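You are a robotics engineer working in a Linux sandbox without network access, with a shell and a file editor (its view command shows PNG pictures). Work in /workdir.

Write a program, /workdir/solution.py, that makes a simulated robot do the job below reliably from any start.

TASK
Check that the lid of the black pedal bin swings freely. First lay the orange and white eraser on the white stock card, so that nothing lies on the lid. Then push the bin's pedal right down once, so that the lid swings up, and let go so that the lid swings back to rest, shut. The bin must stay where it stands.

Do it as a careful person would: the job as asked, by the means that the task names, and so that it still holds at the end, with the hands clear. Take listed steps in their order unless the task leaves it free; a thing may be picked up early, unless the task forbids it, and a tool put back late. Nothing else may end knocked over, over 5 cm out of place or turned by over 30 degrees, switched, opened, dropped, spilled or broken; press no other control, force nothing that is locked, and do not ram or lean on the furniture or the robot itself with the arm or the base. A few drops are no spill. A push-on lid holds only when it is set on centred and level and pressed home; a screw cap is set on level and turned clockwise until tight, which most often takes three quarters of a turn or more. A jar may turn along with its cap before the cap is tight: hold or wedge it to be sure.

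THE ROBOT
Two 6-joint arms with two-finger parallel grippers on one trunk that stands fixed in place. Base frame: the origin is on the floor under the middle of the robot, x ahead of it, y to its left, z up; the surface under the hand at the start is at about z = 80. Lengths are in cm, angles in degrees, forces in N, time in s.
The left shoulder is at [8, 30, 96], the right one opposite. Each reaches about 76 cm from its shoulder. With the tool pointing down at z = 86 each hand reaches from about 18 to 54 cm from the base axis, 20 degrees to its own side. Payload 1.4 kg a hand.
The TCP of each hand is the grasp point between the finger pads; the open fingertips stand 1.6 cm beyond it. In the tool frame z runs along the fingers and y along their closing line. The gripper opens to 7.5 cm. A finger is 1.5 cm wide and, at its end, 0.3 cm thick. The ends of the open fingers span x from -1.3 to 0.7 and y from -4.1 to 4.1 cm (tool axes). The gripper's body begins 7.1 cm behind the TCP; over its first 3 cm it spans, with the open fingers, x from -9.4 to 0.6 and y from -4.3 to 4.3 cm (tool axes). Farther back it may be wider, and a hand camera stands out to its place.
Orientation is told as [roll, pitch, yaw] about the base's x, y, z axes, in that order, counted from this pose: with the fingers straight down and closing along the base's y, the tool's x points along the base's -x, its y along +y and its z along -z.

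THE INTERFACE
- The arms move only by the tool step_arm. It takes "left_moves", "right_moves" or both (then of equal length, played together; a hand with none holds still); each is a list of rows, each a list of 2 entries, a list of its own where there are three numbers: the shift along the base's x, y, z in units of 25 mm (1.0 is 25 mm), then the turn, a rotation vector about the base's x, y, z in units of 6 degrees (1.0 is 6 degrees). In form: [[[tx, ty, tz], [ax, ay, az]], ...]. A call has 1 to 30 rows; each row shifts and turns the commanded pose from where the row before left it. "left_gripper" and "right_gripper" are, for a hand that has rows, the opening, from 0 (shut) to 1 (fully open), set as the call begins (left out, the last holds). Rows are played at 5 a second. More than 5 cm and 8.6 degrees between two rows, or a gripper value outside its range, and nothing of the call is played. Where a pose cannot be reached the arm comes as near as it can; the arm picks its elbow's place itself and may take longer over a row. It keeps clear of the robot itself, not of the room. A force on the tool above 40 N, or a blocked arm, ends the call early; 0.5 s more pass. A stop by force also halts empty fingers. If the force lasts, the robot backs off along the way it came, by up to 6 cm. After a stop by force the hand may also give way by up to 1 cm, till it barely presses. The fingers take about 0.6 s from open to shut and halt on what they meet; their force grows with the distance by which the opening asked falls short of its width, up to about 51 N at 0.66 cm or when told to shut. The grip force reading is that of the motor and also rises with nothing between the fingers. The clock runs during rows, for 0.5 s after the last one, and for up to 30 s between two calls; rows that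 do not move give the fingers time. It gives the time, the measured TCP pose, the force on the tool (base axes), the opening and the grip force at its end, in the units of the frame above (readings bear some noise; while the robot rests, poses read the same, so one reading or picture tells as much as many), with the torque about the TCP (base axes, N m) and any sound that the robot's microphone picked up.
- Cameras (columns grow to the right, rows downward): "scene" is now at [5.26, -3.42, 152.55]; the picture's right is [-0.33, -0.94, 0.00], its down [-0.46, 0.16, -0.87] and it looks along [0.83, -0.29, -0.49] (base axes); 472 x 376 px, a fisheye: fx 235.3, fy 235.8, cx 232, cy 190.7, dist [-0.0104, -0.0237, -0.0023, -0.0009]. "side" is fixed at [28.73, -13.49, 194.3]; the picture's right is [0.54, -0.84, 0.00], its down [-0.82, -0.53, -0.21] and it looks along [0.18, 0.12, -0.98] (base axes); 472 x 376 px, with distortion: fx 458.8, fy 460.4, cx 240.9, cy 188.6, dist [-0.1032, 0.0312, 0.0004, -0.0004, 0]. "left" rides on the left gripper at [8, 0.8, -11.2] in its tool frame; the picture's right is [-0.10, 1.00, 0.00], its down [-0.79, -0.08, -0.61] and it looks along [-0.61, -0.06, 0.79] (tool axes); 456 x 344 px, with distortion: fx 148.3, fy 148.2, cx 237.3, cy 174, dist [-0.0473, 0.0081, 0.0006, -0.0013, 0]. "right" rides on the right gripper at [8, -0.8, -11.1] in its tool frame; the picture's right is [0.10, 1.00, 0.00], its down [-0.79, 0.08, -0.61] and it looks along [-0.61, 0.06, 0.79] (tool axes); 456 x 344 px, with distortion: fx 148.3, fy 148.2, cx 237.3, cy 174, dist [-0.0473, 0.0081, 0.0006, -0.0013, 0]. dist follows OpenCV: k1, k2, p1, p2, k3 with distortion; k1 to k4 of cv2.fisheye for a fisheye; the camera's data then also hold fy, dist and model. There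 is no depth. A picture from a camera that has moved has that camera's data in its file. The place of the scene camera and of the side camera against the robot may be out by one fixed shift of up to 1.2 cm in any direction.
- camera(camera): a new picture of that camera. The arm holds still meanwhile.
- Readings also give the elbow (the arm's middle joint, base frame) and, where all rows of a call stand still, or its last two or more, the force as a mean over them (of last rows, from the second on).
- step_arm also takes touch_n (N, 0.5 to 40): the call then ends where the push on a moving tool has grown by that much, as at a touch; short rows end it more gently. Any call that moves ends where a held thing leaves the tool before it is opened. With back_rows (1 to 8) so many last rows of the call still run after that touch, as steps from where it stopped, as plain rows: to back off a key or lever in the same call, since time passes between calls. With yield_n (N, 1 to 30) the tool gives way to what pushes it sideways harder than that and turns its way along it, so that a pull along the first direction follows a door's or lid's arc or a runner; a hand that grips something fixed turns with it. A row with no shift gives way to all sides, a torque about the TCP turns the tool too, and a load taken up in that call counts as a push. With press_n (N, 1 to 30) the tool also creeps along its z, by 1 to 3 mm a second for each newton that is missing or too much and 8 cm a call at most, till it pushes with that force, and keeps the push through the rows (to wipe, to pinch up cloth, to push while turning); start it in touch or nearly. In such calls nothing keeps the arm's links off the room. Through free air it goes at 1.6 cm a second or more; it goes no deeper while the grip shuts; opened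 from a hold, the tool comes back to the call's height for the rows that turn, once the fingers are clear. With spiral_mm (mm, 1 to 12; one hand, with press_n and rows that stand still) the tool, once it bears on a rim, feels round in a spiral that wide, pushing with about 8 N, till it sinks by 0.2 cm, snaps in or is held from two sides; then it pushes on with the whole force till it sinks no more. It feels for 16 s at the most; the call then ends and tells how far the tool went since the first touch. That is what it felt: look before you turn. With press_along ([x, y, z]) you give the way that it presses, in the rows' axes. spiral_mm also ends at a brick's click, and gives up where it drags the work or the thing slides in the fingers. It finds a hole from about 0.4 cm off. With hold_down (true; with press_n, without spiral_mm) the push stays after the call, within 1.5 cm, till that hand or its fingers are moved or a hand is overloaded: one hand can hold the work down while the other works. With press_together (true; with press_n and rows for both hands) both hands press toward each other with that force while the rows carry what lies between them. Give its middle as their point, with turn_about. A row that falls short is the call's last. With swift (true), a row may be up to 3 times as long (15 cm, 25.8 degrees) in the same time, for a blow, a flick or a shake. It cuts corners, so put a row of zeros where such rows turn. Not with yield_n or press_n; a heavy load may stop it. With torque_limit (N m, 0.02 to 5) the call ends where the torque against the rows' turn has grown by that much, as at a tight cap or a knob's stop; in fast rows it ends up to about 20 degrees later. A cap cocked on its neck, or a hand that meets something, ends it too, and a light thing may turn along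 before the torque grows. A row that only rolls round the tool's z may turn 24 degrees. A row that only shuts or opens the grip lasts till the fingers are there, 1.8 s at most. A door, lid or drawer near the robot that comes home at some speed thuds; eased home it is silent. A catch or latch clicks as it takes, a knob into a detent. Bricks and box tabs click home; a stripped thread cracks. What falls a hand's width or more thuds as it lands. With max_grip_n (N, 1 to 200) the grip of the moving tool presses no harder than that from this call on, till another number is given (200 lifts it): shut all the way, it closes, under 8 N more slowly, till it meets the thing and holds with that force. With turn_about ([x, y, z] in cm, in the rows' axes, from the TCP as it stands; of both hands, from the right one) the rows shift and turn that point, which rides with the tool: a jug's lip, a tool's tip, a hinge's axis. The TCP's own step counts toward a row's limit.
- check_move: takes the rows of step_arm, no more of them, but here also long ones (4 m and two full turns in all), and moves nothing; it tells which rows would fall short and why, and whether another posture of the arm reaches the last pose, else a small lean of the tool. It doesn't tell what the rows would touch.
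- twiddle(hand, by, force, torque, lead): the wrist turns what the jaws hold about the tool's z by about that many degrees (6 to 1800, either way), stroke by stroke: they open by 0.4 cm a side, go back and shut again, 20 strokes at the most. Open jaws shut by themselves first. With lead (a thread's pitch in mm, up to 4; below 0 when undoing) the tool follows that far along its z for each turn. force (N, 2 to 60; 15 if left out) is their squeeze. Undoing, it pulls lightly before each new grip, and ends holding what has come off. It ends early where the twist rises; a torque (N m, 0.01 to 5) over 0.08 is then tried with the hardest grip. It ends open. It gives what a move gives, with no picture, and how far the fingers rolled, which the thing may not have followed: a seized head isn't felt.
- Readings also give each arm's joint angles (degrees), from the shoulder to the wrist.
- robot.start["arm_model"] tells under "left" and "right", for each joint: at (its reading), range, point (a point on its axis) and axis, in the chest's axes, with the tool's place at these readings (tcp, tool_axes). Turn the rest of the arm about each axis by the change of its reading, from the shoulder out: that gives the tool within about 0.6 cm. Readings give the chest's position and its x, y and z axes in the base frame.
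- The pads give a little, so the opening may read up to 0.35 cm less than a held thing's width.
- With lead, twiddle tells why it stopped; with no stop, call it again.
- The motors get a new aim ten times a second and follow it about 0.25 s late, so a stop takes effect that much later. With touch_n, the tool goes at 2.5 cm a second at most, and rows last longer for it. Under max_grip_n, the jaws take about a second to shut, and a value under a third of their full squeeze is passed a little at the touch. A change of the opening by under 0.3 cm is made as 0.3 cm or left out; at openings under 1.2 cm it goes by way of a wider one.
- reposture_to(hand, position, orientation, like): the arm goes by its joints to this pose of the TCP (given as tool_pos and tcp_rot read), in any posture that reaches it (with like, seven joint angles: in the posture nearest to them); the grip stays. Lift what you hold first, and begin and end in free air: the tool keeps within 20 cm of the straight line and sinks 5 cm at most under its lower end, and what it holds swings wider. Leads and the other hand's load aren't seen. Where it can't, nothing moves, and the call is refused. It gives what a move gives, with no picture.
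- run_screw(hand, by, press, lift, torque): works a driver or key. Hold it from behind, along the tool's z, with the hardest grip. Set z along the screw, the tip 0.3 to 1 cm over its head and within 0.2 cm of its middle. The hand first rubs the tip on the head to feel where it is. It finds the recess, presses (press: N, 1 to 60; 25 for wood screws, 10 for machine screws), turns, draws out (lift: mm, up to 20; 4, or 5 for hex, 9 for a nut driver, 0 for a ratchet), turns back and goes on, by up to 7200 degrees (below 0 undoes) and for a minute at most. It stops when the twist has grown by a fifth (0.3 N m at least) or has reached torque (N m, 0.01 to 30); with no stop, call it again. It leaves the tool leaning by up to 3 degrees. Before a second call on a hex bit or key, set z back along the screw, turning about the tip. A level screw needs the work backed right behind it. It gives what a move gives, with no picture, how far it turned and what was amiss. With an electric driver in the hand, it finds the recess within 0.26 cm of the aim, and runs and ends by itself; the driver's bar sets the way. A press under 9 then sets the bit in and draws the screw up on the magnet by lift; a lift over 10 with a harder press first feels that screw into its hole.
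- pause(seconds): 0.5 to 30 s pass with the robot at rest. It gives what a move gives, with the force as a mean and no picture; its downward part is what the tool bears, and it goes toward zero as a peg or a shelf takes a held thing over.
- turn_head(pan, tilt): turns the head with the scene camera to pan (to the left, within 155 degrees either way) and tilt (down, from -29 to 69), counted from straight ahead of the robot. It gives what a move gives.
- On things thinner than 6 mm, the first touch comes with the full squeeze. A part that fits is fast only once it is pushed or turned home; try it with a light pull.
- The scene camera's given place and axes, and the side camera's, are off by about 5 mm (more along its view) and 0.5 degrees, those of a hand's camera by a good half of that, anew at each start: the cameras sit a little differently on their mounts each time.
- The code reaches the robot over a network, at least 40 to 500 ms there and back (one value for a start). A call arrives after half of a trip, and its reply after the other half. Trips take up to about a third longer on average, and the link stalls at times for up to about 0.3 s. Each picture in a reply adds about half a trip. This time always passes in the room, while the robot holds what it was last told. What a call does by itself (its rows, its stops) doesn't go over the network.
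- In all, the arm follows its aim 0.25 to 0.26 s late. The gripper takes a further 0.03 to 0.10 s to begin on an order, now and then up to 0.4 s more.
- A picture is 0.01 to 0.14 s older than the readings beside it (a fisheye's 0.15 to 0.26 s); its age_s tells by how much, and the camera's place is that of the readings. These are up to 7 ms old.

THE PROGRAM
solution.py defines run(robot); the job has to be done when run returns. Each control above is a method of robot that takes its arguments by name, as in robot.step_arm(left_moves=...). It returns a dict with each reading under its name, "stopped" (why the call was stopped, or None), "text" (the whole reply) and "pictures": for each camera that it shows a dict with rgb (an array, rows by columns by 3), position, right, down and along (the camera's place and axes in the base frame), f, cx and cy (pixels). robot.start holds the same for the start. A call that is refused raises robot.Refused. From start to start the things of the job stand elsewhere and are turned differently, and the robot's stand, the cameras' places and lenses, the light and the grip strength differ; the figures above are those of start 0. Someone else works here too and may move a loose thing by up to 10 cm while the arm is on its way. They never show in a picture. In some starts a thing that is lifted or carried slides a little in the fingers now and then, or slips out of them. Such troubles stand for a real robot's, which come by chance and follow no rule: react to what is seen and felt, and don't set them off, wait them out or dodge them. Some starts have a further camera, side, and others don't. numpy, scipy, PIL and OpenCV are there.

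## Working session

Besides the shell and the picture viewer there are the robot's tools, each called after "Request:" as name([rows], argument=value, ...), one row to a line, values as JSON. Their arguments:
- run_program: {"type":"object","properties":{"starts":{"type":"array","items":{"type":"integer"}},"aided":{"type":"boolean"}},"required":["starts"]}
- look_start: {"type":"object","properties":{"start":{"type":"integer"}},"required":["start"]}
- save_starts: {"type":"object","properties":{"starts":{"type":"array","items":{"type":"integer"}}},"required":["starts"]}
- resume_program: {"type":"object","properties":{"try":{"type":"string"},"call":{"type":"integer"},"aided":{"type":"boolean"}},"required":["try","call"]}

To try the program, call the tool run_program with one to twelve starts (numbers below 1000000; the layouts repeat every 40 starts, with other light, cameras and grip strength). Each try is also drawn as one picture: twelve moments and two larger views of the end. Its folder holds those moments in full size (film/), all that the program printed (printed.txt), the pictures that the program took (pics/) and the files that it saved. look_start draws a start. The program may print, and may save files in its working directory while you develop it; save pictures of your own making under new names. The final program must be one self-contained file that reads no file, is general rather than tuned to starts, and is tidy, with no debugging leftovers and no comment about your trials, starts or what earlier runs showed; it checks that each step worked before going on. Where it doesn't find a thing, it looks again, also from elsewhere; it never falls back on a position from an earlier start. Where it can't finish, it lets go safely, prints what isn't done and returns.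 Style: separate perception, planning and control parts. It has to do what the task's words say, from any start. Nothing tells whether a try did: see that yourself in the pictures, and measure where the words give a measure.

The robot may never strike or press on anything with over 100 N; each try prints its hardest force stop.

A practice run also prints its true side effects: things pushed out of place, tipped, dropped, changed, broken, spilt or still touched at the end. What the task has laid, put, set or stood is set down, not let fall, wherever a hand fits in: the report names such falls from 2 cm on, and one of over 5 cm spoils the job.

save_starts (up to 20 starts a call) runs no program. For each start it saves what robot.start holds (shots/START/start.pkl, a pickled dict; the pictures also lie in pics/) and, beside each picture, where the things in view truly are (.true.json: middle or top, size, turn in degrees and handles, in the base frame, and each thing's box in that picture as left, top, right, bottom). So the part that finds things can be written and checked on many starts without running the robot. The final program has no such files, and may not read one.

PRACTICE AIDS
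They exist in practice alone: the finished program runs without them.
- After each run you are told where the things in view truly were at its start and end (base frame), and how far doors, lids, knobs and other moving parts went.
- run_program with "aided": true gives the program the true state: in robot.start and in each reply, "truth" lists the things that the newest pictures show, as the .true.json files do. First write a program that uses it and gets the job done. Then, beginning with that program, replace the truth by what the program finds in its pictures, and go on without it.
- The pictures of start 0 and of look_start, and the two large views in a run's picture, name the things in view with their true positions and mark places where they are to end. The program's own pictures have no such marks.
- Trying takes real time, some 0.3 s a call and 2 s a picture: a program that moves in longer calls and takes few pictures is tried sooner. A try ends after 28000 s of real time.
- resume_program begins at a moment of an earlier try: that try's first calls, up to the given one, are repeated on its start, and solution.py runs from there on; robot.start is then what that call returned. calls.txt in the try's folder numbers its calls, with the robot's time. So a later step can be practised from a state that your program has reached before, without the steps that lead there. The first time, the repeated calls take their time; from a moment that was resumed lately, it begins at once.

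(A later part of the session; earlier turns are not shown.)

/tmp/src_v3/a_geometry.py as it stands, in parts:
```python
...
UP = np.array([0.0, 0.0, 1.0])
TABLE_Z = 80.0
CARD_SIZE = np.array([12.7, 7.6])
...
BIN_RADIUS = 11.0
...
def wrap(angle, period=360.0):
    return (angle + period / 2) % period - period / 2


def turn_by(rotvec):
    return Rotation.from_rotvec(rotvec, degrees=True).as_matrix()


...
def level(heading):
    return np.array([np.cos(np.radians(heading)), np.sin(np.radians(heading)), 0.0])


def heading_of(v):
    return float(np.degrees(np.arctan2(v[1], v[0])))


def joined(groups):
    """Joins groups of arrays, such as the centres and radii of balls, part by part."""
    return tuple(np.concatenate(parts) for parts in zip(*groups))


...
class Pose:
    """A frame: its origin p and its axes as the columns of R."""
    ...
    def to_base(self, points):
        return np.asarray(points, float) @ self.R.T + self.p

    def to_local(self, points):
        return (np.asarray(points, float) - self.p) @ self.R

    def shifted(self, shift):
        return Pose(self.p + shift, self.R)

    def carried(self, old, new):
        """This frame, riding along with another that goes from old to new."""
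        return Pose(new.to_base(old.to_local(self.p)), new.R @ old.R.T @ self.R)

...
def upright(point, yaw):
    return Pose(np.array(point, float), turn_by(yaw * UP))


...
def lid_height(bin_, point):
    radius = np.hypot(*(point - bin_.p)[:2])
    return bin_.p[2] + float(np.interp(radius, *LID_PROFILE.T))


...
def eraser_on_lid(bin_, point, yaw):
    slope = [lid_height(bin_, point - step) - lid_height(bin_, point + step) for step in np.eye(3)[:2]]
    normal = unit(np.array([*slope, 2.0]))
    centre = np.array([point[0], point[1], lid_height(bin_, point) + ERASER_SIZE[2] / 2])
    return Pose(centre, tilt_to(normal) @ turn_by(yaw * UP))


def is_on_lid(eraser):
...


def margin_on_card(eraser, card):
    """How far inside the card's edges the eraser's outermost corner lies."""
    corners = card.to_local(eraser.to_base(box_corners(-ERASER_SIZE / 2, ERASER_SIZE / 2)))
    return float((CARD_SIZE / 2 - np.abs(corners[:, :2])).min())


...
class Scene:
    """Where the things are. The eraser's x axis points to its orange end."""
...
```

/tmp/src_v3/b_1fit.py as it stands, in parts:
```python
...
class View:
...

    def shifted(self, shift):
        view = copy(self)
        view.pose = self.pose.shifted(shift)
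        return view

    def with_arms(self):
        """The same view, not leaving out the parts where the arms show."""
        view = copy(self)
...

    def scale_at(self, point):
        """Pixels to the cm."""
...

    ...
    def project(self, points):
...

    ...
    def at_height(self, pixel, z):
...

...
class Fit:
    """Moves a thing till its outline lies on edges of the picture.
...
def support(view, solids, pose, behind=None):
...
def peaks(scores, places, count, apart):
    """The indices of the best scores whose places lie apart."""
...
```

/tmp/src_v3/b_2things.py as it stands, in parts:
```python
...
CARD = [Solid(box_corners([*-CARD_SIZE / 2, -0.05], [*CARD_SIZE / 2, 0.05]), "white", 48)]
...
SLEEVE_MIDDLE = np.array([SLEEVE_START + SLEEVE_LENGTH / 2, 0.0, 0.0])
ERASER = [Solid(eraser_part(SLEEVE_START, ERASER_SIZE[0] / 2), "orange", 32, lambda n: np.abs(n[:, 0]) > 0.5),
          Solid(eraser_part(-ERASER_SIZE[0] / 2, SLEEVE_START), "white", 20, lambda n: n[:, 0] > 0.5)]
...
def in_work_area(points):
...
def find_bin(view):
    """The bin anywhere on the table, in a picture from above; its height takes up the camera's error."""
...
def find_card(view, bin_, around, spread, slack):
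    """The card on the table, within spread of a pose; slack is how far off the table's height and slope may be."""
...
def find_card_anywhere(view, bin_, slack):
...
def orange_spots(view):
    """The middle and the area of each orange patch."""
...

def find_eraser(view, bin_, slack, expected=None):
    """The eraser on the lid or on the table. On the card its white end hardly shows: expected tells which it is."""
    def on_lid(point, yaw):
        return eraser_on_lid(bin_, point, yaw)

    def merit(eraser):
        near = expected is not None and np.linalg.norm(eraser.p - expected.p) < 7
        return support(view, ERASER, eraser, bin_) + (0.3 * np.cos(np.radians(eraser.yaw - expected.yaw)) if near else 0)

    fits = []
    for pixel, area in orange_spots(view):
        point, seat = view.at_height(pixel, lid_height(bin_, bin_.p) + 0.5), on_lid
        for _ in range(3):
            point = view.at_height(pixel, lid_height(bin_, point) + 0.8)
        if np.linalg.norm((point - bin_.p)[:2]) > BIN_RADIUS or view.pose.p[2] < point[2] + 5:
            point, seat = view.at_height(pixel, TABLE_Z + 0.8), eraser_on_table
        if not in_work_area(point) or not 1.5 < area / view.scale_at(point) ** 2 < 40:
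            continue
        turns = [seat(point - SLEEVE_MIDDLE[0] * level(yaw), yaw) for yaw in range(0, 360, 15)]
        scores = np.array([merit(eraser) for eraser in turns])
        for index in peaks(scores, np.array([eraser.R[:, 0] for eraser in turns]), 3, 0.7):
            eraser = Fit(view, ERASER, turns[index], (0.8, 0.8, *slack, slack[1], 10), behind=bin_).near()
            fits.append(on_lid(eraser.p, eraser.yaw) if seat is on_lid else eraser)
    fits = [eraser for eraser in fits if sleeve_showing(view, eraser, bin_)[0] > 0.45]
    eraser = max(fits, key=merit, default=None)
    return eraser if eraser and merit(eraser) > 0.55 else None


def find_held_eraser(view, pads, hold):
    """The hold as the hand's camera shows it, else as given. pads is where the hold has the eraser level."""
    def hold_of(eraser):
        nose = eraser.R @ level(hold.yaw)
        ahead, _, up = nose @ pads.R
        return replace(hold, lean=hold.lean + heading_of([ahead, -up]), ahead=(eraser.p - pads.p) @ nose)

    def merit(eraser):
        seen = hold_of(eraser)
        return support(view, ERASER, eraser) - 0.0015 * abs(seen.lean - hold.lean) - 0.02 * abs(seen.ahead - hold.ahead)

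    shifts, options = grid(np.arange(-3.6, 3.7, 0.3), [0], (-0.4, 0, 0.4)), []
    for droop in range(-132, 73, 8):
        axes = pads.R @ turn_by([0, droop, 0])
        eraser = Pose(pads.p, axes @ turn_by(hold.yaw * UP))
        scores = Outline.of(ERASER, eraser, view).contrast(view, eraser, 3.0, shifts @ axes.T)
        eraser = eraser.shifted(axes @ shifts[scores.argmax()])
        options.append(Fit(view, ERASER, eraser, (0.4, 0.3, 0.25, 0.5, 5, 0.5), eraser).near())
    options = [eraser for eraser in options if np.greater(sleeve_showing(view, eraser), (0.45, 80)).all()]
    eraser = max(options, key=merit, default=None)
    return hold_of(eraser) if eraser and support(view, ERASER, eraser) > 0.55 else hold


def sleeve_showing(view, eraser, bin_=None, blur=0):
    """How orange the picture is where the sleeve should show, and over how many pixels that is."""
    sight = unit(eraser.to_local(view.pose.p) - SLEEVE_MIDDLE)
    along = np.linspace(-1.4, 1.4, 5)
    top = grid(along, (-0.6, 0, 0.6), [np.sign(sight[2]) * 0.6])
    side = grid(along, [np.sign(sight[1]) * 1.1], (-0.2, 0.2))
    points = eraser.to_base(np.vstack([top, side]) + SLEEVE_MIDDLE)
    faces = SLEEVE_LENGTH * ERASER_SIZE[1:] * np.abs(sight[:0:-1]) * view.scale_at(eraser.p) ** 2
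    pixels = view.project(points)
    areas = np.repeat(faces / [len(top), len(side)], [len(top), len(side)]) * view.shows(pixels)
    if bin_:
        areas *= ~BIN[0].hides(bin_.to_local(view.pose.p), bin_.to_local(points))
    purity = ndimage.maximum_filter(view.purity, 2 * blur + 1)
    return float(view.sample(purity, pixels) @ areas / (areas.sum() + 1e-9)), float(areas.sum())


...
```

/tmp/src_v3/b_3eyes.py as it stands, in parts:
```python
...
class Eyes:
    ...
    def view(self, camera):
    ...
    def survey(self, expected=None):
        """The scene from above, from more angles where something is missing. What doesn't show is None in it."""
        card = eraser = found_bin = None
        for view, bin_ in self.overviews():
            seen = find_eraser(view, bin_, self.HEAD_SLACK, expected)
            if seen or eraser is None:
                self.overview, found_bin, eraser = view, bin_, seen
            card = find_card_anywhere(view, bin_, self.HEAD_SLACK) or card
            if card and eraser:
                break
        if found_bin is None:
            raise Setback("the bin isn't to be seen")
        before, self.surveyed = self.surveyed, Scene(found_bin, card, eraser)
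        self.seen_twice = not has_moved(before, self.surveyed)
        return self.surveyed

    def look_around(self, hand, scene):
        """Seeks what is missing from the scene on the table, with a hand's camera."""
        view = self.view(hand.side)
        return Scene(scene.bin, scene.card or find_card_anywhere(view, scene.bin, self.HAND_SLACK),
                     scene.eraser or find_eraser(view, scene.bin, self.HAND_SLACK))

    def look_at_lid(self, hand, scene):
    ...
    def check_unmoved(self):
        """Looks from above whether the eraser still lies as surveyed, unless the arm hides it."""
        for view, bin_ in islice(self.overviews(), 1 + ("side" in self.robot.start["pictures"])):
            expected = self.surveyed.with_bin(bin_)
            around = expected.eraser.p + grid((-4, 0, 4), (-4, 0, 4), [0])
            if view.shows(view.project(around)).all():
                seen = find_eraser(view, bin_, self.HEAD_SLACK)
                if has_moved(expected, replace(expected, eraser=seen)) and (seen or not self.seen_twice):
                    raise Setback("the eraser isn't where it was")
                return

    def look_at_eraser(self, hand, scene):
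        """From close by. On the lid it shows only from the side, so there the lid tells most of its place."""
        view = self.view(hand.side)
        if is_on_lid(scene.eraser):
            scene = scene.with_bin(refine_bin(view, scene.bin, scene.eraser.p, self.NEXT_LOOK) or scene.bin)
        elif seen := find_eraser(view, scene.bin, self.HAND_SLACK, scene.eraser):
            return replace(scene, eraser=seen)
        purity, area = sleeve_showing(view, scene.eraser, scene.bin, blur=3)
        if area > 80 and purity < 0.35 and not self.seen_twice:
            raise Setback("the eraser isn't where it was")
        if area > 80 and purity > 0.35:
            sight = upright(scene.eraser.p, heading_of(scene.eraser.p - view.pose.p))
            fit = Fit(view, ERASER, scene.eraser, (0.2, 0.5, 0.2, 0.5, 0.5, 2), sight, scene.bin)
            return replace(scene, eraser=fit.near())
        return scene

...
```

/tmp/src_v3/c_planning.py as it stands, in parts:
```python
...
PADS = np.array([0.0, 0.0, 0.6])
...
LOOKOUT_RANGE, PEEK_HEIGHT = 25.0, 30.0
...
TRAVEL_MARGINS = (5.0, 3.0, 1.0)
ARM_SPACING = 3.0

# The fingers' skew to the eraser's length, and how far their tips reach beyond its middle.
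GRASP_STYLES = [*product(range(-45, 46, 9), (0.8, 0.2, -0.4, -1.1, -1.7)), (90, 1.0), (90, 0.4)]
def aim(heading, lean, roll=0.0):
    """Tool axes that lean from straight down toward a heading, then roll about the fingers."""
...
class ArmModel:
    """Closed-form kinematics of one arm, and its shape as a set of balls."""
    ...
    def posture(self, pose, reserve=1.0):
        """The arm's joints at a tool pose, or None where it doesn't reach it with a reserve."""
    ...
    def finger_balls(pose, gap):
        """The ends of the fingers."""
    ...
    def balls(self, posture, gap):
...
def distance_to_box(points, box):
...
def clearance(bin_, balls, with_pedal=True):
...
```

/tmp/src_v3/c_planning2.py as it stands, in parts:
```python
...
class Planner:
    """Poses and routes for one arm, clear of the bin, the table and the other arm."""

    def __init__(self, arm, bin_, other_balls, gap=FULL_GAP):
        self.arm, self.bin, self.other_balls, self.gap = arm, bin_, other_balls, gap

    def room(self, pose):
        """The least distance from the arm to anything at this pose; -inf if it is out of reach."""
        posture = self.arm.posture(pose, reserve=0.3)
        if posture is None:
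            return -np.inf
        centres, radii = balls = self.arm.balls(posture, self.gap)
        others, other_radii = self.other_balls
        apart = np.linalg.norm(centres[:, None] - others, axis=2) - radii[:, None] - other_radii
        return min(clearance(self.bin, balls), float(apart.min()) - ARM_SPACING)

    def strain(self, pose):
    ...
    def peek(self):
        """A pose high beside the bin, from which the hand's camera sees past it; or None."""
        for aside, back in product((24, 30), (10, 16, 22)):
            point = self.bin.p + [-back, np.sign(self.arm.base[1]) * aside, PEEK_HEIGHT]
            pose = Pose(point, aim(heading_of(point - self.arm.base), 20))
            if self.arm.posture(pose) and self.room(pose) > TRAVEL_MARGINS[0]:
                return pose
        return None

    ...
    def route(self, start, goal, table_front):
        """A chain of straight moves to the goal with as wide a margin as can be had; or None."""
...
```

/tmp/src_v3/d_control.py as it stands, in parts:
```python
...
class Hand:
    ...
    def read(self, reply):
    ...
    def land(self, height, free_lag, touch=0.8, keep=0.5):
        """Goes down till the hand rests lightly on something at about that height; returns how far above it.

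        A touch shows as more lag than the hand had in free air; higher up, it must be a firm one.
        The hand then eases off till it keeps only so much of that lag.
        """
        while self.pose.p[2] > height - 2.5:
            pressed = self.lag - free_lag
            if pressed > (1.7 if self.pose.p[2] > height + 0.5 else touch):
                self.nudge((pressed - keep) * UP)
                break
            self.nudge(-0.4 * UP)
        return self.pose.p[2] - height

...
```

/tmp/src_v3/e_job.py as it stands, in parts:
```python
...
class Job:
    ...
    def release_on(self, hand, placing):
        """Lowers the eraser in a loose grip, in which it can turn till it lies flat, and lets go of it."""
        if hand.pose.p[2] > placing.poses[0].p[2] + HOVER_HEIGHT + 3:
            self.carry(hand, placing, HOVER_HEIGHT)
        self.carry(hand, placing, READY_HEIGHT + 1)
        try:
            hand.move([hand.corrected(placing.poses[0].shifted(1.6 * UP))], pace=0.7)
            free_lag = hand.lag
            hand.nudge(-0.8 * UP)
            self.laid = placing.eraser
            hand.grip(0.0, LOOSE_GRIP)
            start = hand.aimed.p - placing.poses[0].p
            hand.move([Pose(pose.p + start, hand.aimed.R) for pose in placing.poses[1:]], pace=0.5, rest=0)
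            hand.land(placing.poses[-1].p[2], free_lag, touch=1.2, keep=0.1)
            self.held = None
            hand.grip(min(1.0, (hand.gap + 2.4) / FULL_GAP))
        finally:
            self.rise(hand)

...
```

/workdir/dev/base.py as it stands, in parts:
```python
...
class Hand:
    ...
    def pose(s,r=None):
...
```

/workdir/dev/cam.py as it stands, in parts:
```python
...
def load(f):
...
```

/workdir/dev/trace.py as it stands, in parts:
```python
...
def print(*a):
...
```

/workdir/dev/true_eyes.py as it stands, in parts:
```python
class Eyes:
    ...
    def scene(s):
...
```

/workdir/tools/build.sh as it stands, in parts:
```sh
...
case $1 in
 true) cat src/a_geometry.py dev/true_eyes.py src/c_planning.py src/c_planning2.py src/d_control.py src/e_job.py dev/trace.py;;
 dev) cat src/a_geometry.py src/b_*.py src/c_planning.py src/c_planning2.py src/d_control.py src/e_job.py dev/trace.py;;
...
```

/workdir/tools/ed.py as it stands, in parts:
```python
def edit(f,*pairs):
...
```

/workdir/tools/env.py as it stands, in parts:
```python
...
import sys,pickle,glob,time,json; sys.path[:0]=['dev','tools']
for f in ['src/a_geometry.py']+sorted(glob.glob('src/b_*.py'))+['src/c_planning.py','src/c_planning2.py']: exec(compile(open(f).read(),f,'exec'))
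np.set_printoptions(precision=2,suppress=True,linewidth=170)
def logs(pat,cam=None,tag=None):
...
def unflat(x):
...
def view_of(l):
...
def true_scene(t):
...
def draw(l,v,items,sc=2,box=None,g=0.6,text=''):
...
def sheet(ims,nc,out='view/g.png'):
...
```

```bash
cd /workdir && python3 - <<'E'
exec(open('tools/env.py').read())
import re
D=pickle.load(open('runs/022_start0/probe.pkl','rb'))
st=pickle.load(open('shots/0/start.pkl','rb'))
rows=[]
for side,p,R,t in D:
    a=ArmModel(st,side); P=Pose(p,R); po=a.posture(P,0.3); c,r=joined([a.balls(po,7.5),a.finger_balls(P,7.5)])
    rows.append(('body' in t,c,r,p))
y=np.array([r[0] for r in rows]); res=[]
for X in np.arange(10,24,1.):
  for Z in np.arange(74,86,1.):
    d=np.array([(distance_to_box(r[1],np.array([(-50,-60,0),(X,60,Z)]))-r[2]).min() for r in rows])
    ds=np.sort(d[y]); m=ds[-2]; res.append(((d[~y]<m).sum(),X,Z,round(m,1),round(ds[-1],1)))
print(sorted(res)[:14])
E
```

```text
[(np.int64(20), np.float64(10.0), np.float64(85.0), np.float64(6.5), np.float64(6.5)), (np.int64(27), np.float64(10.0), np.float64(84.0), np.float64(7.5), np.float64(7.5)), (np.int64(28), np.float64(13.0), np.float64(74.0), np.float64(11.2), np.float64(17.5)), (np.int64(29), np.float64(10.0), np.float64(82.0), np.float64(8.7), np.float64(9.5)), (np.int64(29), np.float64(14.0), np.float64(75.0), np.float64(9.9), np.float64(16.5)), (np.int64(30), np.float64(13.0), np.float64(75.0), np.float64(10.7), np.float64(16.5)), (np.int64(31), np.float64(11.0), np.float64(85.0), np.float64(6.5), np.float64(6.5)), (np.int64(31), np.float64(12.0), np.float64(74.0), np.float64(12.0), np.float64(17.5)), (np.int64(32), np.float64(10.0), np.float64(81.0), np.float64(9.3), np.float64(10.5)), (np.int64(32), np.float64(11.0), np.float64(83.0), np.float64(7.5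), np.float64(8.5)), (np.int64(32), np.float64(14.0), np.float64(76.0), np.float64(9.3), np.float64(15.5)), (np.int64(32), np.float64(15.0), np.float64(77.0), np.float64(8.0), np.float64(14.5)), (np.int64(32), np.float64(16.0), np.float64(78.0), np.float64(6.7), np.float64(13.5)), (np.int64(33), np.float64(10.0), np.float64(83.0), np.float64(8.5), np.float64(8.5))]
```

```bash
cd /workdir && python3 - <<'E'
exec(open('tools/env.py').read())
import re
np.set_printoptions(precision=1,suppress=True,linewidth=190)
D=pickle.load(open('runs/022_start0/probe.pkl','rb'))
st=pickle.load(open('shots/0/start.pkl','rb'))
rows=[]
for side,p,R,t in D:
    a=ArmModel(st,side); P=Pose(p,R); po=a.posture(P,0.3); c,r=a.balls(po,7.5)
    rows.append(('body' in t,c,r,p,po))
y=np.array([r[0] for r in rows])
for X,Z in ((16,80),(17,80),(15,80),(18,79)):
    d=np.array([(distance_to_box(r[1],np.array([(-50,-60,0),(X,60,Z)]))-r[2]).min() for r in rows])
    print(X,Z,np.sort(d[y])[-14:],[(m,(d[~y]<m).sum()) for m in (4,5,6,7)])
d=np.array([(distance_to_box(r[1],np.array([(-50,-60,0),(16,60,80)]))-r[2]).min() for r in rows])
for i in np.nonzero(y&(d>5))[0]: print(rows[i][3],d[i].round(1))
E
grep -n "table_front" src/*.py | head; python3 - <<'E'
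import pickle,glob
for s in range(0,30,3):
    st=pickle.load(open(f'/workdir/shots/{s}/start.pkl','rb')); print(s,st['left_tool_pos'],'side' in st['pictures'],end='; ')
E
```

```text
16 80 [ 4.3  4.4  4.5  4.6  4.7  4.9  5.9  6.5  6.5  6.6  6.6  7.1  7.1 11.5] [(4, np.int64(1)), (5, np.int64(9)), (6, np.int64(19)), (7, np.int64(45))]
17 80 [ 4.3  4.3  4.3  4.3  4.4  4.5  5.9  6.3  6.4  6.5  6.5  6.5  6.8 11.5] [(4, np.int64(3)), (5, np.int64(13)), (6, np.int64(31)), (7, np.int64(57))]
15 80 [ 4.7  4.7  4.9  5.   5.1  5.5  6.   6.6  6.6  6.7  6.9  7.5  7.9 11.5] [(4, np.int64(0)), (5, np.int64(4)), (6, np.int64(14)), (7, np.int64(35))]
18 79 [ 5.2  5.3  5.3  5.3  5.3  5.5  6.4  6.9  7.4  7.5  7.5  7.5  7.6 12.5] [(4, np.int64(2)), (5, np.int64(9)), (6, np.int64(26)), (7, np.int64(41))]
[20.7 -2.3 84. ] 6.6
[21.6 36.2 84. ] 7.1
[20.4 37.4 84. ] 6.6
[20.4 -3.6 84. ] 6.5
[22.9 29.7 81.5] 7.1
[20.4 -6.8 84. ] 5.9
[ 20.9 -13.3  95. ] 11.5
[ 20.8 -10.6  84. ] 6.5
src/c_planning2.py:236:    def route(self, start, goal, table_front):
src/c_planning2.py:238:        return next(filter(None, (self.shortest_route(start, goal, table_front, margin)
src/c_planning2.py:241:    def shortest_route(self, start, goal, table_front, margin):
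src/c_planning2.py:258:                total = cost + effort(nodes[here], nodes[i]) + 3 + 5 * shortfall(nodes[i].p[0], table_front)
src/e_job.py:18:        self.table_front = min(hand.pose.p[0] for hand in self.hands.values())
src/e_job.py:33:        table_front = self.table_front if self.held else -np.inf
src/e_job.py:34:        route = goal and self.planner(hand.side, bin_, gap).route(hand.pose, goal, table_front)
src/e_job.py:199:        spots = grid(self.table_front + np.array([3, 8]), bin_y + np.sign(card.p[1] - bin_y) * np.array([17, 21, 25]),
0 [39.69, 30.24, 88.56] True; 3 [39.85, 30.22, 88.54] True; 6 [39.79, 29.69, 88.53] True; 9 [39.77, 30.12, 88.5] True; 12 [39.7, 30.31, 88.54] True; 15 [39.73, 30.25, 88.57] True; 18 [39.52, 29.68, 88.61] True; 21 [39.73, 29.99, 88.52] True; 24 [39.66, 29.92, 88.55] True; 27 [39.41, 30.03, 88.95] True; 
```

```bash
cd /workdir && python3 - <<'E'
import pickle,glob
print([s for s in range(30) if 'side' not in pickle.load(open(f'/workdir/shots/{s}/start.pkl','rb'))['pictures']])
E
grep -h mounts runs/02*/trace.txt | awk '{print $NF}' | sort | uniq -c
cat > tools/z1.py <<'E'
# head surveys with the eraser on the card: errors of the margin
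exec(open('tools/env.py').read())
ims=[]; errs=[]
for l in logs(sys.argv[1],cam=['scene'],tag=['survey']):
    a=unflat(l['args'])
    if not a or a[0] is None or 'eraser' not in l['truth']: continue
    S=true_scene(l['truth'])
    if is_on_lid(S.eraser) or margin_on_card(S.eraser,S.card)<-3: continue
    v=view_of(l); b=find_bin(v); e=TABLE_Z-b.p[2]; v=v.shifted(e*UP); b=b.shifted(e*UP)
    er=find_eraser(v,b,(0.05,0.05),a[0]); c=find_card(v,b,S.card,4,(0.05,0.05))
    if er is None or c is None: print(l['id'],'none',er is None,c is None); continue
    d=(er.p-c.p)-(S.eraser.p-S.card.p); m=margin_on_card(er,c); mt=margin_on_card(S.eraser,S.card); errs.append((m-mt,wrap(er.yaw-S.eraser.yaw),np.hypot(*d[:2])))
    print(l['id'],'dpos',d[:2].round(1),'dyaw %.0f laid dyaw %.0f margin %.1f true %.1f'%(wrap(er.yaw-S.eraser.yaw),wrap(a[0].yaw-S.eraser.yaw),m,mt))
    u=v.project(S.card.p).astype(int); ims.append(draw(l,v,[(ERASER,er,(0,255,0))],sc=5,box=(u[0]-22,u[1]-17,u[0]+22,u[1]+17),g=1,text=l['id'][9:]))
errs=np.array(errs); print('rms',np.sqrt((errs**2).mean(0)),'max',np.abs(errs).max(0))
sheet(ims[:24],6)
E
python3 tools/z1.py '02[01]_*'
```

```text
[]
     18 True
020_start0:6 dpos [0.2 0.3] dyaw -13 laid dyaw -0 margin 0.3 true 0.4
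020_start0:11 dpos [0.2 0.3] dyaw -12 laid dyaw -0 margin 0.3 true 0.4
020_start12:6 dpos [-0.8  0. ] dyaw 28 laid dyaw 0 margin -0.6 true 0.9
020_start12:10 dpos [ 0.3 -0.6] dyaw 22 laid dyaw 2 margin -1.0 true -0.4
020_start12:15 dpos [ 0.2 -0.5] dyaw 22 laid dyaw 2 margin -0.9 true -0.4
020_start13:22 dpos [ 0.  -0.2] dyaw -5 laid dyaw 1 margin 1.7 true 2.1
020_start13:27 dpos [ 0.  -0.1] dyaw 2 laid dyaw 1 margin 2.1 true 2.1
020_start3:6 dpos [ 0.3 -0.1] dyaw 12 laid dyaw -0 margin 1.7 true 1.5
020_start3:11 dpos [ 0.3 -0.1] dyaw 12 laid dyaw -0 margin 1.7 true 1.5
020_start7:15 dpos [0.4 0.2] dyaw -10 laid dyaw 1 margin 0.2 true 1.0
020_start7:20 dpos [0.4 0.2] dyaw -10 laid dyaw 1 margin 0.2 true 1.0
020_start9:10 dpos [0.3 0.4] dyaw -14 laid dyaw 1 margin -1.8 true -1.5
020_start9:14 dpos [0.6 0.5] dyaw -16 laid dyaw -1 margin -0.1 true 0.4
020_start9:19 dpos [0.5 0.5] dyaw -16 laid dyaw -1 margin -0.1 true 0.4
021_start41:6 dpos [-0.3  0.1] dyaw 11 laid dyaw -2 margin 0.7 true 1.4
021_start41:11 dpos [-0.2  0.1] dyaw 11 laid dyaw -2 margin 0.8 true 1.4
021_start42:7 dpos [-0.  -0.1] dyaw -7 laid dyaw 1 margin 1.5 true 1.3
021_start42:12 dpos [ 0.  -0.1] dyaw -7 laid dyaw 1 margin 1.5 true 1.3
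021_start44:9 dpos [0.5 0.7] dyaw -28 laid dyaw -1 margin 0.1 true 2.2
021_start44:14 dpos [0.2 0.2] dyaw -0 laid dyaw -1 margin 1.9 true 2.2
021_start45:6 dpos [0.3 0.3] dyaw -15 laid dyaw 2 margin 0.4 true 0.8
021_start45:11 dpos [0.2 0.2] dyaw -5 laid dyaw 2 margin 0.6 true 0.8
021_start46:6 dpos [-0.   0.2] dyaw -1 laid dyaw -1 margin 1.6 true 1.7
021_start46:11 dpos [-0.   0.2] dyaw -1 laid dyaw -1 margin 1.6 true 1.7
021_start48:10 dpos [-0.3  0.1] dyaw 9 laid dyaw -1 margin 1.4 true 1.5
021_start48:15 dpos [-0.3  0.1] dyaw 8 laid dyaw -1 margin 1.4 true 1.5
021_start50:11 dpos [-0.1  0.2] dyaw 5 laid dyaw 0 margin 1.4 true 1.4
021_start50:16 dpos [-0.1  0.2] dyaw 5 laid dyaw 0 margin 1.4 true 1.4
021_start51:6 dpos [ 0.1 -0.1] dyaw 3 laid dyaw -0 margin 0.9 true 1.0
021_start51:11 dpos [ 0.1 -0. ] dyaw 4 laid dyaw -0 margin 0.9 true 1.0
021_start55:6 dpos [-0.5 -0.2] dyaw 23 laid dyaw 3 margin -0.0 true 0.8
021_start55:11 dpos [-0.6 -0.2] dyaw 24 laid dyaw 3 margin -0.0 true 0.8
021_start56:11 dpos [ 0.8 -0.4] dyaw 34 laid dyaw 0 margin 0.2 true 2.2
021_start56:16 dpos [ 0.9 -0.4] dyaw 33 laid dyaw 0 margin 0.3 true 2.2
021_start57:6 dpos [ 0.2 -0.3] dyaw -13 laid dyaw -0 margin 0.4 true 1.3
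021_start57:11 dpos [ 0.2 -0.3] dyaw -13 laid dyaw -0 margin 0.4 true 1.3
rms [ 0.77 15.41  0.47] max [ 2.09 33.85  0.94]
```

```bash
cd /workdir && python3 - <<'E'
exec(open('tools/ed.py').read())
edit('src/b_2things.py',("def find_eraser(view","def find_held_eraser"),'''def find_eraser(view, scene, slack):
    """The eraser on the lid or on the table, or None.

    On the card only its sleeve shows; there the scene's eraser, if it is near, tells which end is which.
    """
    def on_lid(point, yaw):
        return eraser_on_lid(scene.bin, point, yaw)

    def solids(eraser):
        return ERASER[:1] if scene.card and is_over_card(eraser.p, scene.card) else ERASER

    def merit(eraser):
        near = scene.eraser and np.linalg.norm(eraser.p - scene.eraser.p) < 7
        like = 0.3 - 0.005 * min(abs(wrap(eraser.yaw - scene.eraser.yaw)), 80) if near else 0
        return support(view, solids(eraser), eraser, scene.bin) + like

    fits = []
    for pixel, area in orange_spots(view):
        point, seat = view.at_height(pixel, lid_height(scene.bin, scene.bin.p) + 0.5), on_lid
        for _ in range(3):
            point = view.at_height(pixel, lid_height(scene.bin, point) + 0.8)
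        if np.linalg.norm((point - scene.bin.p)[:2]) > BIN_RADIUS or view.pose.p[2] < point[2] + 5:
            point, seat = view.at_height(pixel, TABLE_Z + 0.8), eraser_on_table
        if not in_work_area(point) or not 1.5 < area / view.scale_at(point) ** 2 < 40:
            continue
        turns = [seat(point - SLEEVE_MIDDLE[0] * level(yaw), yaw) for yaw in range(0, 360, 15)]
        scores = np.array([merit(eraser) for eraser in turns])
        for eraser in (turns[i] for i in peaks(scores, np.array([eraser.R[:, 0] for eraser in turns]), 3, 0.7)):
            eraser = Fit(view, solids(eraser), eraser, (0.8, 0.8, *slack, slack[1], 10), behind=scene.bin).near()
            fits.append(on_lid(eraser.p, eraser.yaw) if seat is on_lid else eraser)
    fits = [eraser for eraser in fits if sleeve_showing(view, eraser, scene.bin)[0] > 0.45]
    eraser = max(fits, key=merit, default=None)
    return eraser if eraser and merit(eraser) > 0.55 else None


''')
edit('src/a_geometry.py','def margin_on_card','''def is_over_card(point, card):
    return bool((np.abs(card.to_local(point)) < [*CARD_SIZE / 2, 3.0]).all())


def margin_on_card''')
edit('tools/z1.py',"er=find_eraser(v,b,(0.05,0.05),a[0]); c=find_card(v,b,S.card,4,(0.05,0.05))","c=find_card(v,b,S.card,4,(0.05,0.05)); er=find_eraser(v,Scene(b,c,a[0]),(0.05,0.05))")
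E
python3 tools/z1.py '02[01]_*' | awk 'NR%2==0 || /rms/'
```

```text
020_start0:11 dpos [-0.1  0.1] dyaw 2 laid dyaw -0 margin 0.5 true 0.4
020_start12:10 dpos [0.2 0.1] dyaw 1 laid dyaw 2 margin -0.6 true -0.4
020_start13:22 dpos [-0. -0.] dyaw 4 laid dyaw 1 margin 2.2 true 2.1
020_start3:6 dpos [ 0.1 -0.1] dyaw 0 laid dyaw -0 margin 1.4 true 1.5
020_start7:15 dpos [0.  0.2] dyaw 4 laid dyaw 1 margin 0.9 true 1.0
020_start9:10 dpos [0.  0.1] dyaw 2 laid dyaw 1 margin -1.5 true -1.5
020_start9:19 dpos [0.2 0.2] dyaw 0 laid dyaw -1 margin 0.2 true 0.4
021_start41:11 dpos [0.  0.2] dyaw -1 laid dyaw -2 margin 1.4 true 1.4
021_start42:12 dpos [0.1 0. ] dyaw 1 laid dyaw 1 margin 1.3 true 1.3
021_start44:14 dpos [0.2 0.3] dyaw -2 laid dyaw -1 margin 1.7 true 2.2
021_start45:11 dpos [0.1 0.1] dyaw -2 laid dyaw 2 margin 0.8 true 0.8
021_start46:11 dpos [ 0.1 -0.1] dyaw 3 laid dyaw -1 margin 1.8 true 1.7
021_start48:15 dpos [-0.1  0.4] dyaw -4 laid dyaw -1 margin 1.6 true 1.5
021_start50:16 dpos [-0.   0.1] dyaw 2 laid dyaw 0 margin 1.4 true 1.4
021_start51:11 dpos [ 0.2 -0.1] dyaw 7 laid dyaw -0 margin 0.8 true 1.0
021_start55:11 dpos [-0.1 -0. ] dyaw 6 laid dyaw 3 margin 0.7 true 0.8
021_start56:16 dpos [ 0.  -0.4] dyaw 2 laid dyaw 0 margin 2.0 true 2.2
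021_start57:11 dpos [ 0.1 -0.1] dyaw -3 laid dyaw -0 margin 1.0 true 1.3
rms [0.17 3.03 0.22] max [0.42 6.9  0.41]
```

```bash
cd /workdir && python3 - <<'E'
exec(open('tools/ed.py').read())
edit('src/b_1fit.py','''    def shifted(self, shift):
        view = copy(self)
        view.pose = self.pose.shifted(shift)
        return view
''','''    def placed(self, pose):
        view = copy(self)
        view.pose = pose
        return view

    def shifted(self, shift):
        return self.placed(self.pose.shifted(shift))
''')
edit('src/b_2things.py','def find_held_eraser','''def find_eraser_by_card(view, scene, slack):
    """The eraser on or beside the card, which shows better than it does how high the table is; or None."""
    card = find_card(view, scene.bin, scene.card, 4, slack)
    if card is None or np.linalg.norm(card.p - scene.eraser.p) > CARD_SIZE[0]:
        return None
    flat = upright([*card.p[:2], TABLE_Z], card.yaw)
    eraser = find_eraser(view.placed(view.pose.carried(card, flat)), replace(scene, card=flat), (0.1, 0.1))
    return eraser and eraser.carried(flat, card)


def find_held_eraser''')
edit('src/b_3eyes.py','''            seen = find_eraser(view, bin_, self.HEAD_SLACK, expected)
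            if seen or eraser is None:
                self.overview, found_bin, eraser = view, bin_, seen
            card = find_card_anywhere(view, bin_, self.HEAD_SLACK) or card
''','''            card = find_card_anywhere(view, bin_, self.HEAD_SLACK) or card
            seen = find_eraser(view, Scene(bin_, card, expected), self.HEAD_SLACK)
            if seen or eraser is None:
                self.overview, found_bin, eraser = view, bin_, seen
''',
'''        return Scene(scene.bin, scene.card or find_card_anywhere(view, scene.bin, self.HAND_SLACK),
                     scene.eraser or find_eraser(view, scene.bin, self.HAND_SLACK))
''','''        scene = replace(scene, card=scene.card or find_card_anywhere(view, scene.bin, self.HAND_SLACK))
        return replace(scene, eraser=scene.eraser or find_eraser(view, scene, self.HAND_SLACK))
''',
"seen = find_eraser(view, bin_, self.HEAD_SLACK)\n","seen = find_eraser(view, Scene(bin_, None, None), self.HEAD_SLACK)\n",
"elif seen := find_eraser(view, scene.bin, self.HAND_SLACK, scene.eraser):","elif seen := find_eraser_by_card(view, scene, self.HAND_SLACK) or find_eraser(view, scene, self.HAND_SLACK):")
E
cat > tools/z2.py <<'E'
# hand looks at the eraser on the table
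exec(open('tools/env.py').read())
ims=[]
for l in logs(sys.argv[1],cam=['left','right'],tag=['look_at_eraser']):
    sc=unflat(l['args'])[0]
    if is_on_lid(sc.eraser): continue
    S=true_scene(l['truth']); v=view_of(l); t=time.time()
    a=find_eraser_by_card(v,sc,(1.0,2.5)); t=time.time()-t; b=find_eraser(v,sc,(1.0,2.5)); c=find_card(v,sc.bin,sc.card,4,(1.0,2.5))
    f=lambda e:e and f"{(e.p-S.eraser.p).round(1)} {wrap(e.yaw-S.eraser.yaw):.0f}"
    print(l['id'],'by card',f(a),'| alone',f(b),'| card',c and (c.p-S.card.p).round(1),'dist %.0f'%np.linalg.norm(S.card.p-S.eraser.p),'%.1fs'%t)
    u=v.project((a or b or sc.eraser).p).astype(int); ims.append(draw(l,v,[(ERASER,b,(0,0,255)),(ERASER,a,(0,255,0)),(CARD,c,(255,128,0))],sc=2,box=(u[0]-65,u[1]-55,u[0]+65,u[1]+55),g=0.8,text=l['id'][9:]))
sheet(ims[:20],5)
E
python3 tools/z2.py '02[01]_*'
```

```text
020_start12:7 by card [-0.  -0.5 -0.1] 2 | alone [ 0.3 -0.8 -0.6] 2 | card [-0.1 -0.4 -0.1] dist 1 1.0s
020_start12:8 by card [-0.  -0.5  0. ] 2 | alone [ 0.3 -0.9 -0.4] 2 | card [-0.1 -0.4  0. ] dist 1 1.3s
020_start9:6 by card None | alone [ 0.5 -0.5 -0.3] 0 | card [ 0.4 -0.7  0.9] dist 23 1.0s
020_start9:7 by card None | alone [ 0.1 -0.8 -0.4] 0 | card [ 0.5 -0.8  0.6] dist 28 1.3s
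020_start9:8 by card None | alone [ 0.1 -0.6 -0.1] 1 | card [-2.9  2.4 -0.8] dist 28 1.0s
020_start9:11 by card [ 0.3 -0.7  0.9] -1 | alone [ 1.3 -1.3  0.1] 1 | card [ 0.4 -0.7  0.8] dist 2 1.7s
020_start9:12 by card [ 0.1 -0.7  0.9] 1 | alone [ 2.2 -1.4  0. ] -3 | card [ 0.2 -0.8  0.8] dist 2 1.3s
021_start44:6 by card None | alone [ 0.5 -0.5 -0.2] -2 | card [ 0.1 -1.3  1.3] dist 15 1.1s
021_start44:7 by card None | alone [ 0.3 -0.6 -0.2] -2 | card [ 1.3  0.1 -0.2] dist 15 0.9s
021_start48:6 by card None | alone [-0.1  0.4 -0.4] -2 | card [-0.4 -0.2 -0.8] dist 17 0.9s
021_start48:7 by card None | alone [ 0.4  0.5 -0.3] -2 | card [-0.1 -0.2 -0.9] dist 19 0.9s
021_start48:8 by card None | alone [ 0.   0.3 -0.4] -1 | card [-0.3 -0.1 -1.1] dist 19 0.9s
021_start50:8 by card None | alone [ 0.2  0.1 -0.6] 1 | card None dist 16 0.0s
021_start50:9 by card None | alone [ 0.2  0.1 -0.4] 1 | card None dist 16 0.0s
```

View /workdir/view/g.png

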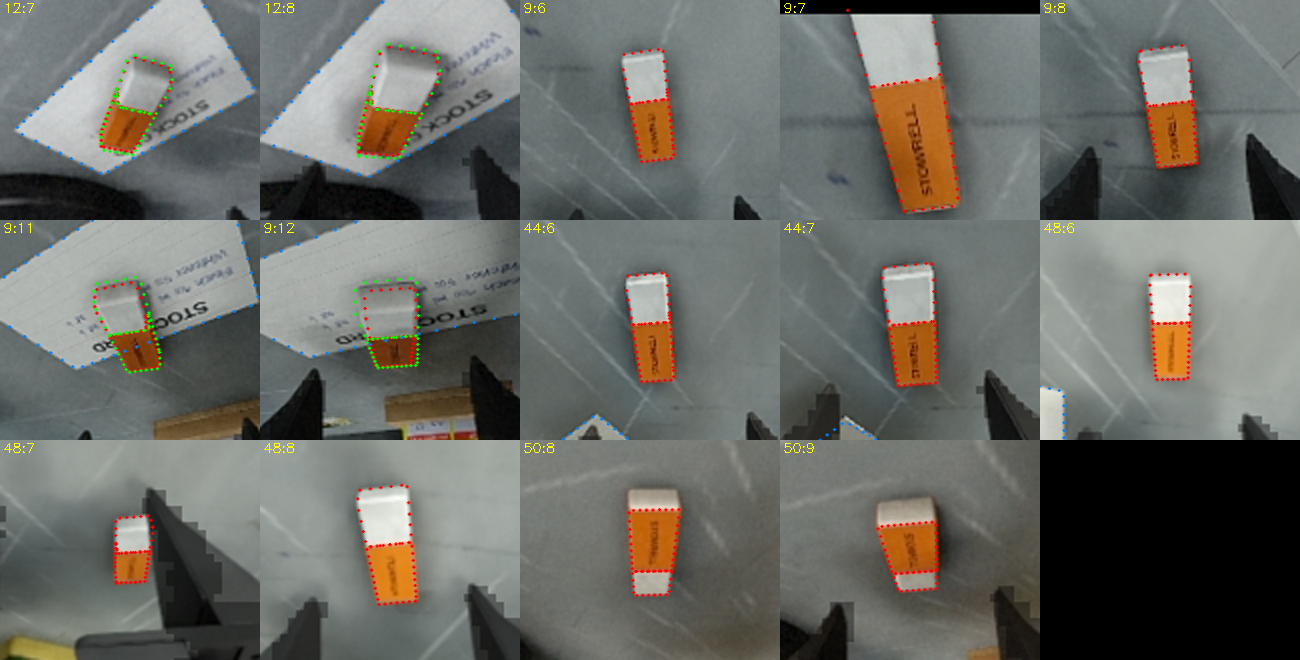

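```bash
cd /workdir && python3 - <<'E'
exec(open('tools/ed.py').read())
edit('src/b_2things.py','''    card = find_card(view, scene.bin, scene.card, 4, slack)
    if card is None or np.linalg.norm(card.p - scene.eraser.p) > CARD_SIZE[0]:
        return None
''','''    card = np.linalg.norm(scene.card.p - scene.eraser.p) < 9 and find_card(view, scene.bin, scene.card, 4, slack)
    if not card:
        return None
''')
edit('src/c_planning.py','ARM_SPACING = 3.0\n','''ARM_SPACING = 3.0
ROBOT_STAND, STAND_SPACING = np.array([(-50.0, -60.0, 0.0), (16.0, 60.0, 80.0)]), 5.5
''')
edit('src/c_planning2.py','''        return min(clearance(self.bin, balls), float(apart.min()) - ARM_SPACING)
''','''        from_stand = distance_to_box(centres, ROBOT_STAND) - radii
        return min(clearance(self.bin, balls), apart.min() - ARM_SPACING, from_stand.min() - STAND_SPACING)
''',
'clear of the bin, the table and the other arm.','clear of the bin, the table, the other arm and the robot\'s stand.',
'''        for aside, back in product((24, 30), (10, 16, 22)):
            point = self.bin.p + [-back, np.sign(self.arm.base[1]) * aside, PEEK_HEIGHT]
            pose = Pose(point, aim(heading_of(point - self.arm.base), 20))
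''','''        for aside, back, lean in product((24, 30), (6, 12, 18), (40, 50)):
            point = self.bin.p + [-back, np.sign(self.arm.base[1]) * aside, PEEK_HEIGHT]
            pose = Pose(point, aim(heading_of(point - self.arm.base), lean))
''')
edit('src/d_control.py','if pressed > (1.7 if self.pose.p[2] > height + 0.5 else touch):','if pressed > touch * (2.2 if self.pose.p[2] > height + 0.5 else 1):')
edit('src/e_job.py','free_lag = hand.lag\n','free_lag = max(hand.lag, 0.0)\n')
E
python3 - <<'E'
exec(open('tools/env.py').read())
st=pickle.load(open('shots/0/start.pkl','rb'))
A={s:ArmModel(st,s) for s in ('left','right')}
for bx,by in product((50,55,60),(-5,-10,-15)):
    b=upright([bx,by,80],180); out=[]
    for s,o in (('left','right'),('right','left')):
        P=Planner(A[s],b,A[o].balls(A[o].posture(A[o].rest),7.5)); p=P.peek()
        out.append((p and p.p.round(),p and round(np.degrees(np.arccos(-p.R[2,2]))),p and len(P.route(A[s].rest,p,-np.inf) or [])))
    print(bx,by,out)
ims=[]
for l in logs('02[01]_*',tag=['look_at_card'],cam=['left','right']):
    sc,hold=unflat(l['args']); 
    if hold.endwise: continue
    v=view_of(l); p,R,gap,_=l['hands'][l['cam']]; hp=Pose(p,R); pads=Pose(hp.to_base(PADS),hp.R@aim(0,hold.lean).T)
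    h=find_held_eraser(v.with_arms(),pads,hold); lean=np.degrees(np.arccos(-R[2,2]))
    print(l['id'],'exp tilt %.0f seen %.0f true %d | a %.1f seen %.1f'%(hold.lean-lean,h.lean-lean,l['truth']['eraser']['tilt'],hold.ahead,h.ahead),hold.yaw)
    if hold.lean<40:
        def E(h):
            ax=hp.R@aim(0,h.lean).T; return Pose(pads.p+h.ahead*ax[:,0],ax@turn_by(h.yaw*UP))
        u=v.project(pads.p).astype(int); ims.append(draw(l,v.with_arms(),[(ERASER,E(hold),(0,0,255)),(ERASER,E(h),(0,255,0))],sc=3,box=(u[0]-40,u[1]-60,u[0]+40,u[1]+40),g=0.8,text=l['id'][9:]))
sheet(ims,6)
E
```

```text
50 -5 [(array([ 44.,  19., 110.]), 40, 1), (array([ 44., -29., 110.]), 40, 1)]
50 -10 [(array([ 44.,  14., 110.]), 40, 1), (array([ 44., -34., 110.]), 40, 1)]
50 -15 [(array([ 44.,   9., 110.]), 40, 1), (array([ 44., -39., 110.]), 40, 1)]
55 -5 [(array([ 49.,  19., 110.]), 40, 1), (array([ 49., -29., 110.]), 40, 1)]
55 -10 [(array([ 49.,  14., 110.]), 40, 1), (array([ 49., -34., 110.]), 40, 1)]
55 -15 [(array([ 49.,   9., 110.]), 40, 1), (array([ 49., -39., 110.]), 40, 1)]
60 -5 [(array([ 54.,  19., 110.]), 40, 1), (array([ 54., -29., 110.]), 40, 1)]
60 -10 [(array([ 54.,  14., 110.]), 40, 1), (array([ 54., -34., 110.]), 40, 1)]
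60 -15 [(array([ 54.,   9., 110.]), 50, 1), (array([ 54., -39., 110.]), 40, 1)]
020_start0:5 exp tilt 48 seen 44 true 44 | a 0.8 seen 0.7 0
020_start12:9 exp tilt 1 seen 2 true 3 | a -0.7 seen -2.3 0
020_start13:20 exp tilt 38 seen 37 true 42 | a 2.0 seen 3.6 -180
020_start13:21 exp tilt 33 seen 32 true 38 | a 3.6 seen 2.9 -180
020_start3:5 exp tilt 32 seen 30 true 28 | a 0.1 seen -0.6 0
020_start9:9 exp tilt -36 seen -57 true 37 | a -1.2 seen -1.2 0
020_start9:13 exp tilt 0 seen 5 true 8 | a 0.1 seen -3.0 0
021_start41:5 exp tilt 38 seen 34 true 34 | a 0.1 seen 0.0 -180
021_start42:5 exp tilt 20 seen 53 true 50 | a 1.7 seen 3.4 -180
021_start42:6 exp tilt 54 seen 53 true 50 | a 3.4 seen 3.2 -180
021_start44:8 exp tilt -13 seen -14 true 11 | a -1.1 seen -1.5 0
021_start45:5 exp tilt 35 seen 47 true 33 | a 0.7 seen 2.3 0
021_start46:5 exp tilt 26 seen 26 true 23 | a 0.5 seen 0.5 0
021_start48:9 exp tilt -24 seen -51 true 31 | a -1.1 seen -1.3 0
021_start50:5 exp tilt 36 seen 38 true 38 | a 0.7 seen 0.7 180
021_start50:6 exp tilt 38 seen 41 true 38 | a 0.7 seen 1.9 180
021_start50:10 exp tilt -0 seen 0 true 3 | a -0.6 seen -0.9 180
021_start51:5 exp tilt 38 seen 35 true 35 | a 0.7 seen 1.2 0
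021_start56:10 exp tilt 41 seen 42 true 44 | a 1.4 seen 3.3 0
021_start57:5 exp tilt 41 seen 31 true 34 | a 2.0 seen -1.5 -180
```

View /workdir/view/g.png

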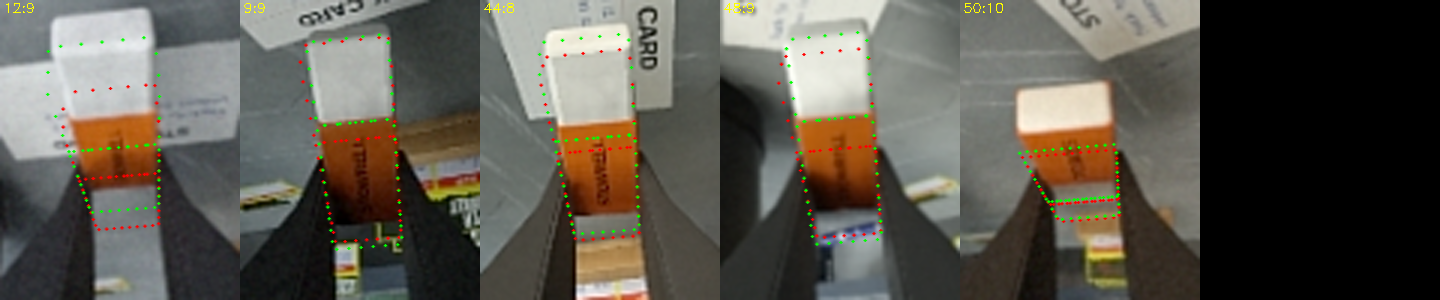

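```bash
cd /workdir && cat > tools/z3.py <<'E'
# in-hand fits
exec(open('tools/env.py').read())
src=open('src/b_2things.py').read(); a=src.index('def find_held_eraser'); b=src.index('def sleeve_showing')
exec(src[a:b].replace('    return hold_of(eraser) if','    global LAST; LAST=eraser\n    return hold_of(eraser) if'))
ims=[]
for l in logs(sys.argv[1],tag=['look_at_card'],cam=['left','right']):
    sc,hold=unflat(l['args']); 
    if hold.endwise: continue
    v=view_of(l); p,R,gap,_=l['hands'][l['cam']]; hp=Pose(p,R); pads=Pose(hp.to_base(PADS),hp.R@aim(0,hold.lean).T)
    t=time.time(); h=find_held_eraser(v.with_arms(),pads,hold); t=time.time()-t; lean=np.degrees(np.arccos(-R[2,2]))
    loc=LAST and (LAST.p-pads.p)@(LAST.R@turn_by(-hold.yaw*UP))
    print(l['id'][4:],'tilt exp %.0f seen %.0f true %d | a %.1f seen %.1f'%(hold.lean-lean,h.lean-lean,l['truth']['eraser']['tilt'],hold.ahead,h.ahead),hold.yaw,loc,LAST and round(support(v.with_arms(),ERASER,LAST),2),'%.1fs'%t)
    u=v.project(pads.p).astype(int); ims.append(draw(l,v.with_arms(),[(ERASER,LAST,(0,255,0))],sc=2,box=(u[0]-35,u[1]-70,u[0]+35,u[1]+40),g=0.7,text=l['id'][9:]))
sheet(ims[:30],10)
E
python3 tools/z3.py '02[01]_*'
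```

```text
start0:5 tilt exp 48 seen 44 true 44 | a 0.8 seen 0.7 0 [ 0.72 -0.    0.4 ] 0.7 0.3s
start12:9 tilt exp 1 seen 2 true 3 | a -0.7 seen -2.3 0 [-2.32 -0.01 -0.86] 0.87 0.3s
start13:20 tilt exp 38 seen 37 true 42 | a 2.0 seen 3.6 -180 [ 3.56 -0.    0.14] 0.97 0.3s
start13:21 tilt exp 33 seen 32 true 38 | a 3.6 seen 2.9 -180 [ 2.88 -0.04 -0.18] 0.96 0.3s
start3:5 tilt exp 32 seen 30 true 28 | a 0.1 seen -0.6 0 [-0.6  -0.09  0.01] 0.91 0.3s
start9:9 tilt exp -36 seen -57 true 37 | a -1.2 seen -1.2 0 [-1.19  0.   -0.35] 0.67 0.3s
start9:13 tilt exp 0 seen 5 true 8 | a 0.1 seen -3.0 0 [-2.99 -0.14 -0.57] 0.66 0.3s
start41:5 tilt exp 38 seen 34 true 34 | a 0.1 seen 0.0 -180 [ 0.02 -0.11 -0.61] 0.92 0.3s
start42:5 tilt exp 20 seen 53 true 50 | a 1.7 seen 3.4 -180 [ 3.4   0.01 -0.55] 0.91 0.3s
start42:6 tilt exp 54 seen 53 true 50 | a 3.4 seen 3.2 -180 [ 3.19 -0.   -0.69] 0.92 0.3s
start44:8 tilt exp -13 seen -14 true 11 | a -1.1 seen -1.5 0 [-1.46  0.03 -0.67] 0.87 0.3s
start45:5 tilt exp 35 seen 47 true 33 | a 0.7 seen 2.3 0 [2.28 0.04 0.4 ] 0.6 0.4s
start46:5 tilt exp 26 seen 26 true 23 | a 0.5 seen 0.5 0 None None 0.3s
start48:9 tilt exp -24 seen -51 true 31 | a -1.1 seen -1.3 0 [-1.28 -0.05 -0.37] 0.69 0.3s
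start50:5 tilt exp 36 seen 38 true 38 | a 0.7 seen 0.7 180 [ 0.67  0.01 -0.27] 0.95 0.3s
start50:6 tilt exp 38 seen 41 true 38 | a 0.7 seen 1.9 180 [ 1.86 -0.15  0.28] 0.97 0.3s
start50:10 tilt exp -0 seen 0 true 3 | a -0.6 seen -0.9 180 [-0.94 -0.03 -0.52] 0.9 0.3s
start51:5 tilt exp 38 seen 35 true 35 | a 0.7 seen 1.2 0 [ 1.24  0.01 -0.1 ] 1.0 0.3s
start56:10 tilt exp 41 seen 42 true 44 | a 1.4 seen 3.3 0 [ 3.29 -0.    0.29] 0.85 0.3s
start57:5 tilt exp 41 seen 31 true 34 | a 2.0 seen -1.5 -180 [-1.46 -0.01 -0.49] 0.7 0.4s
```

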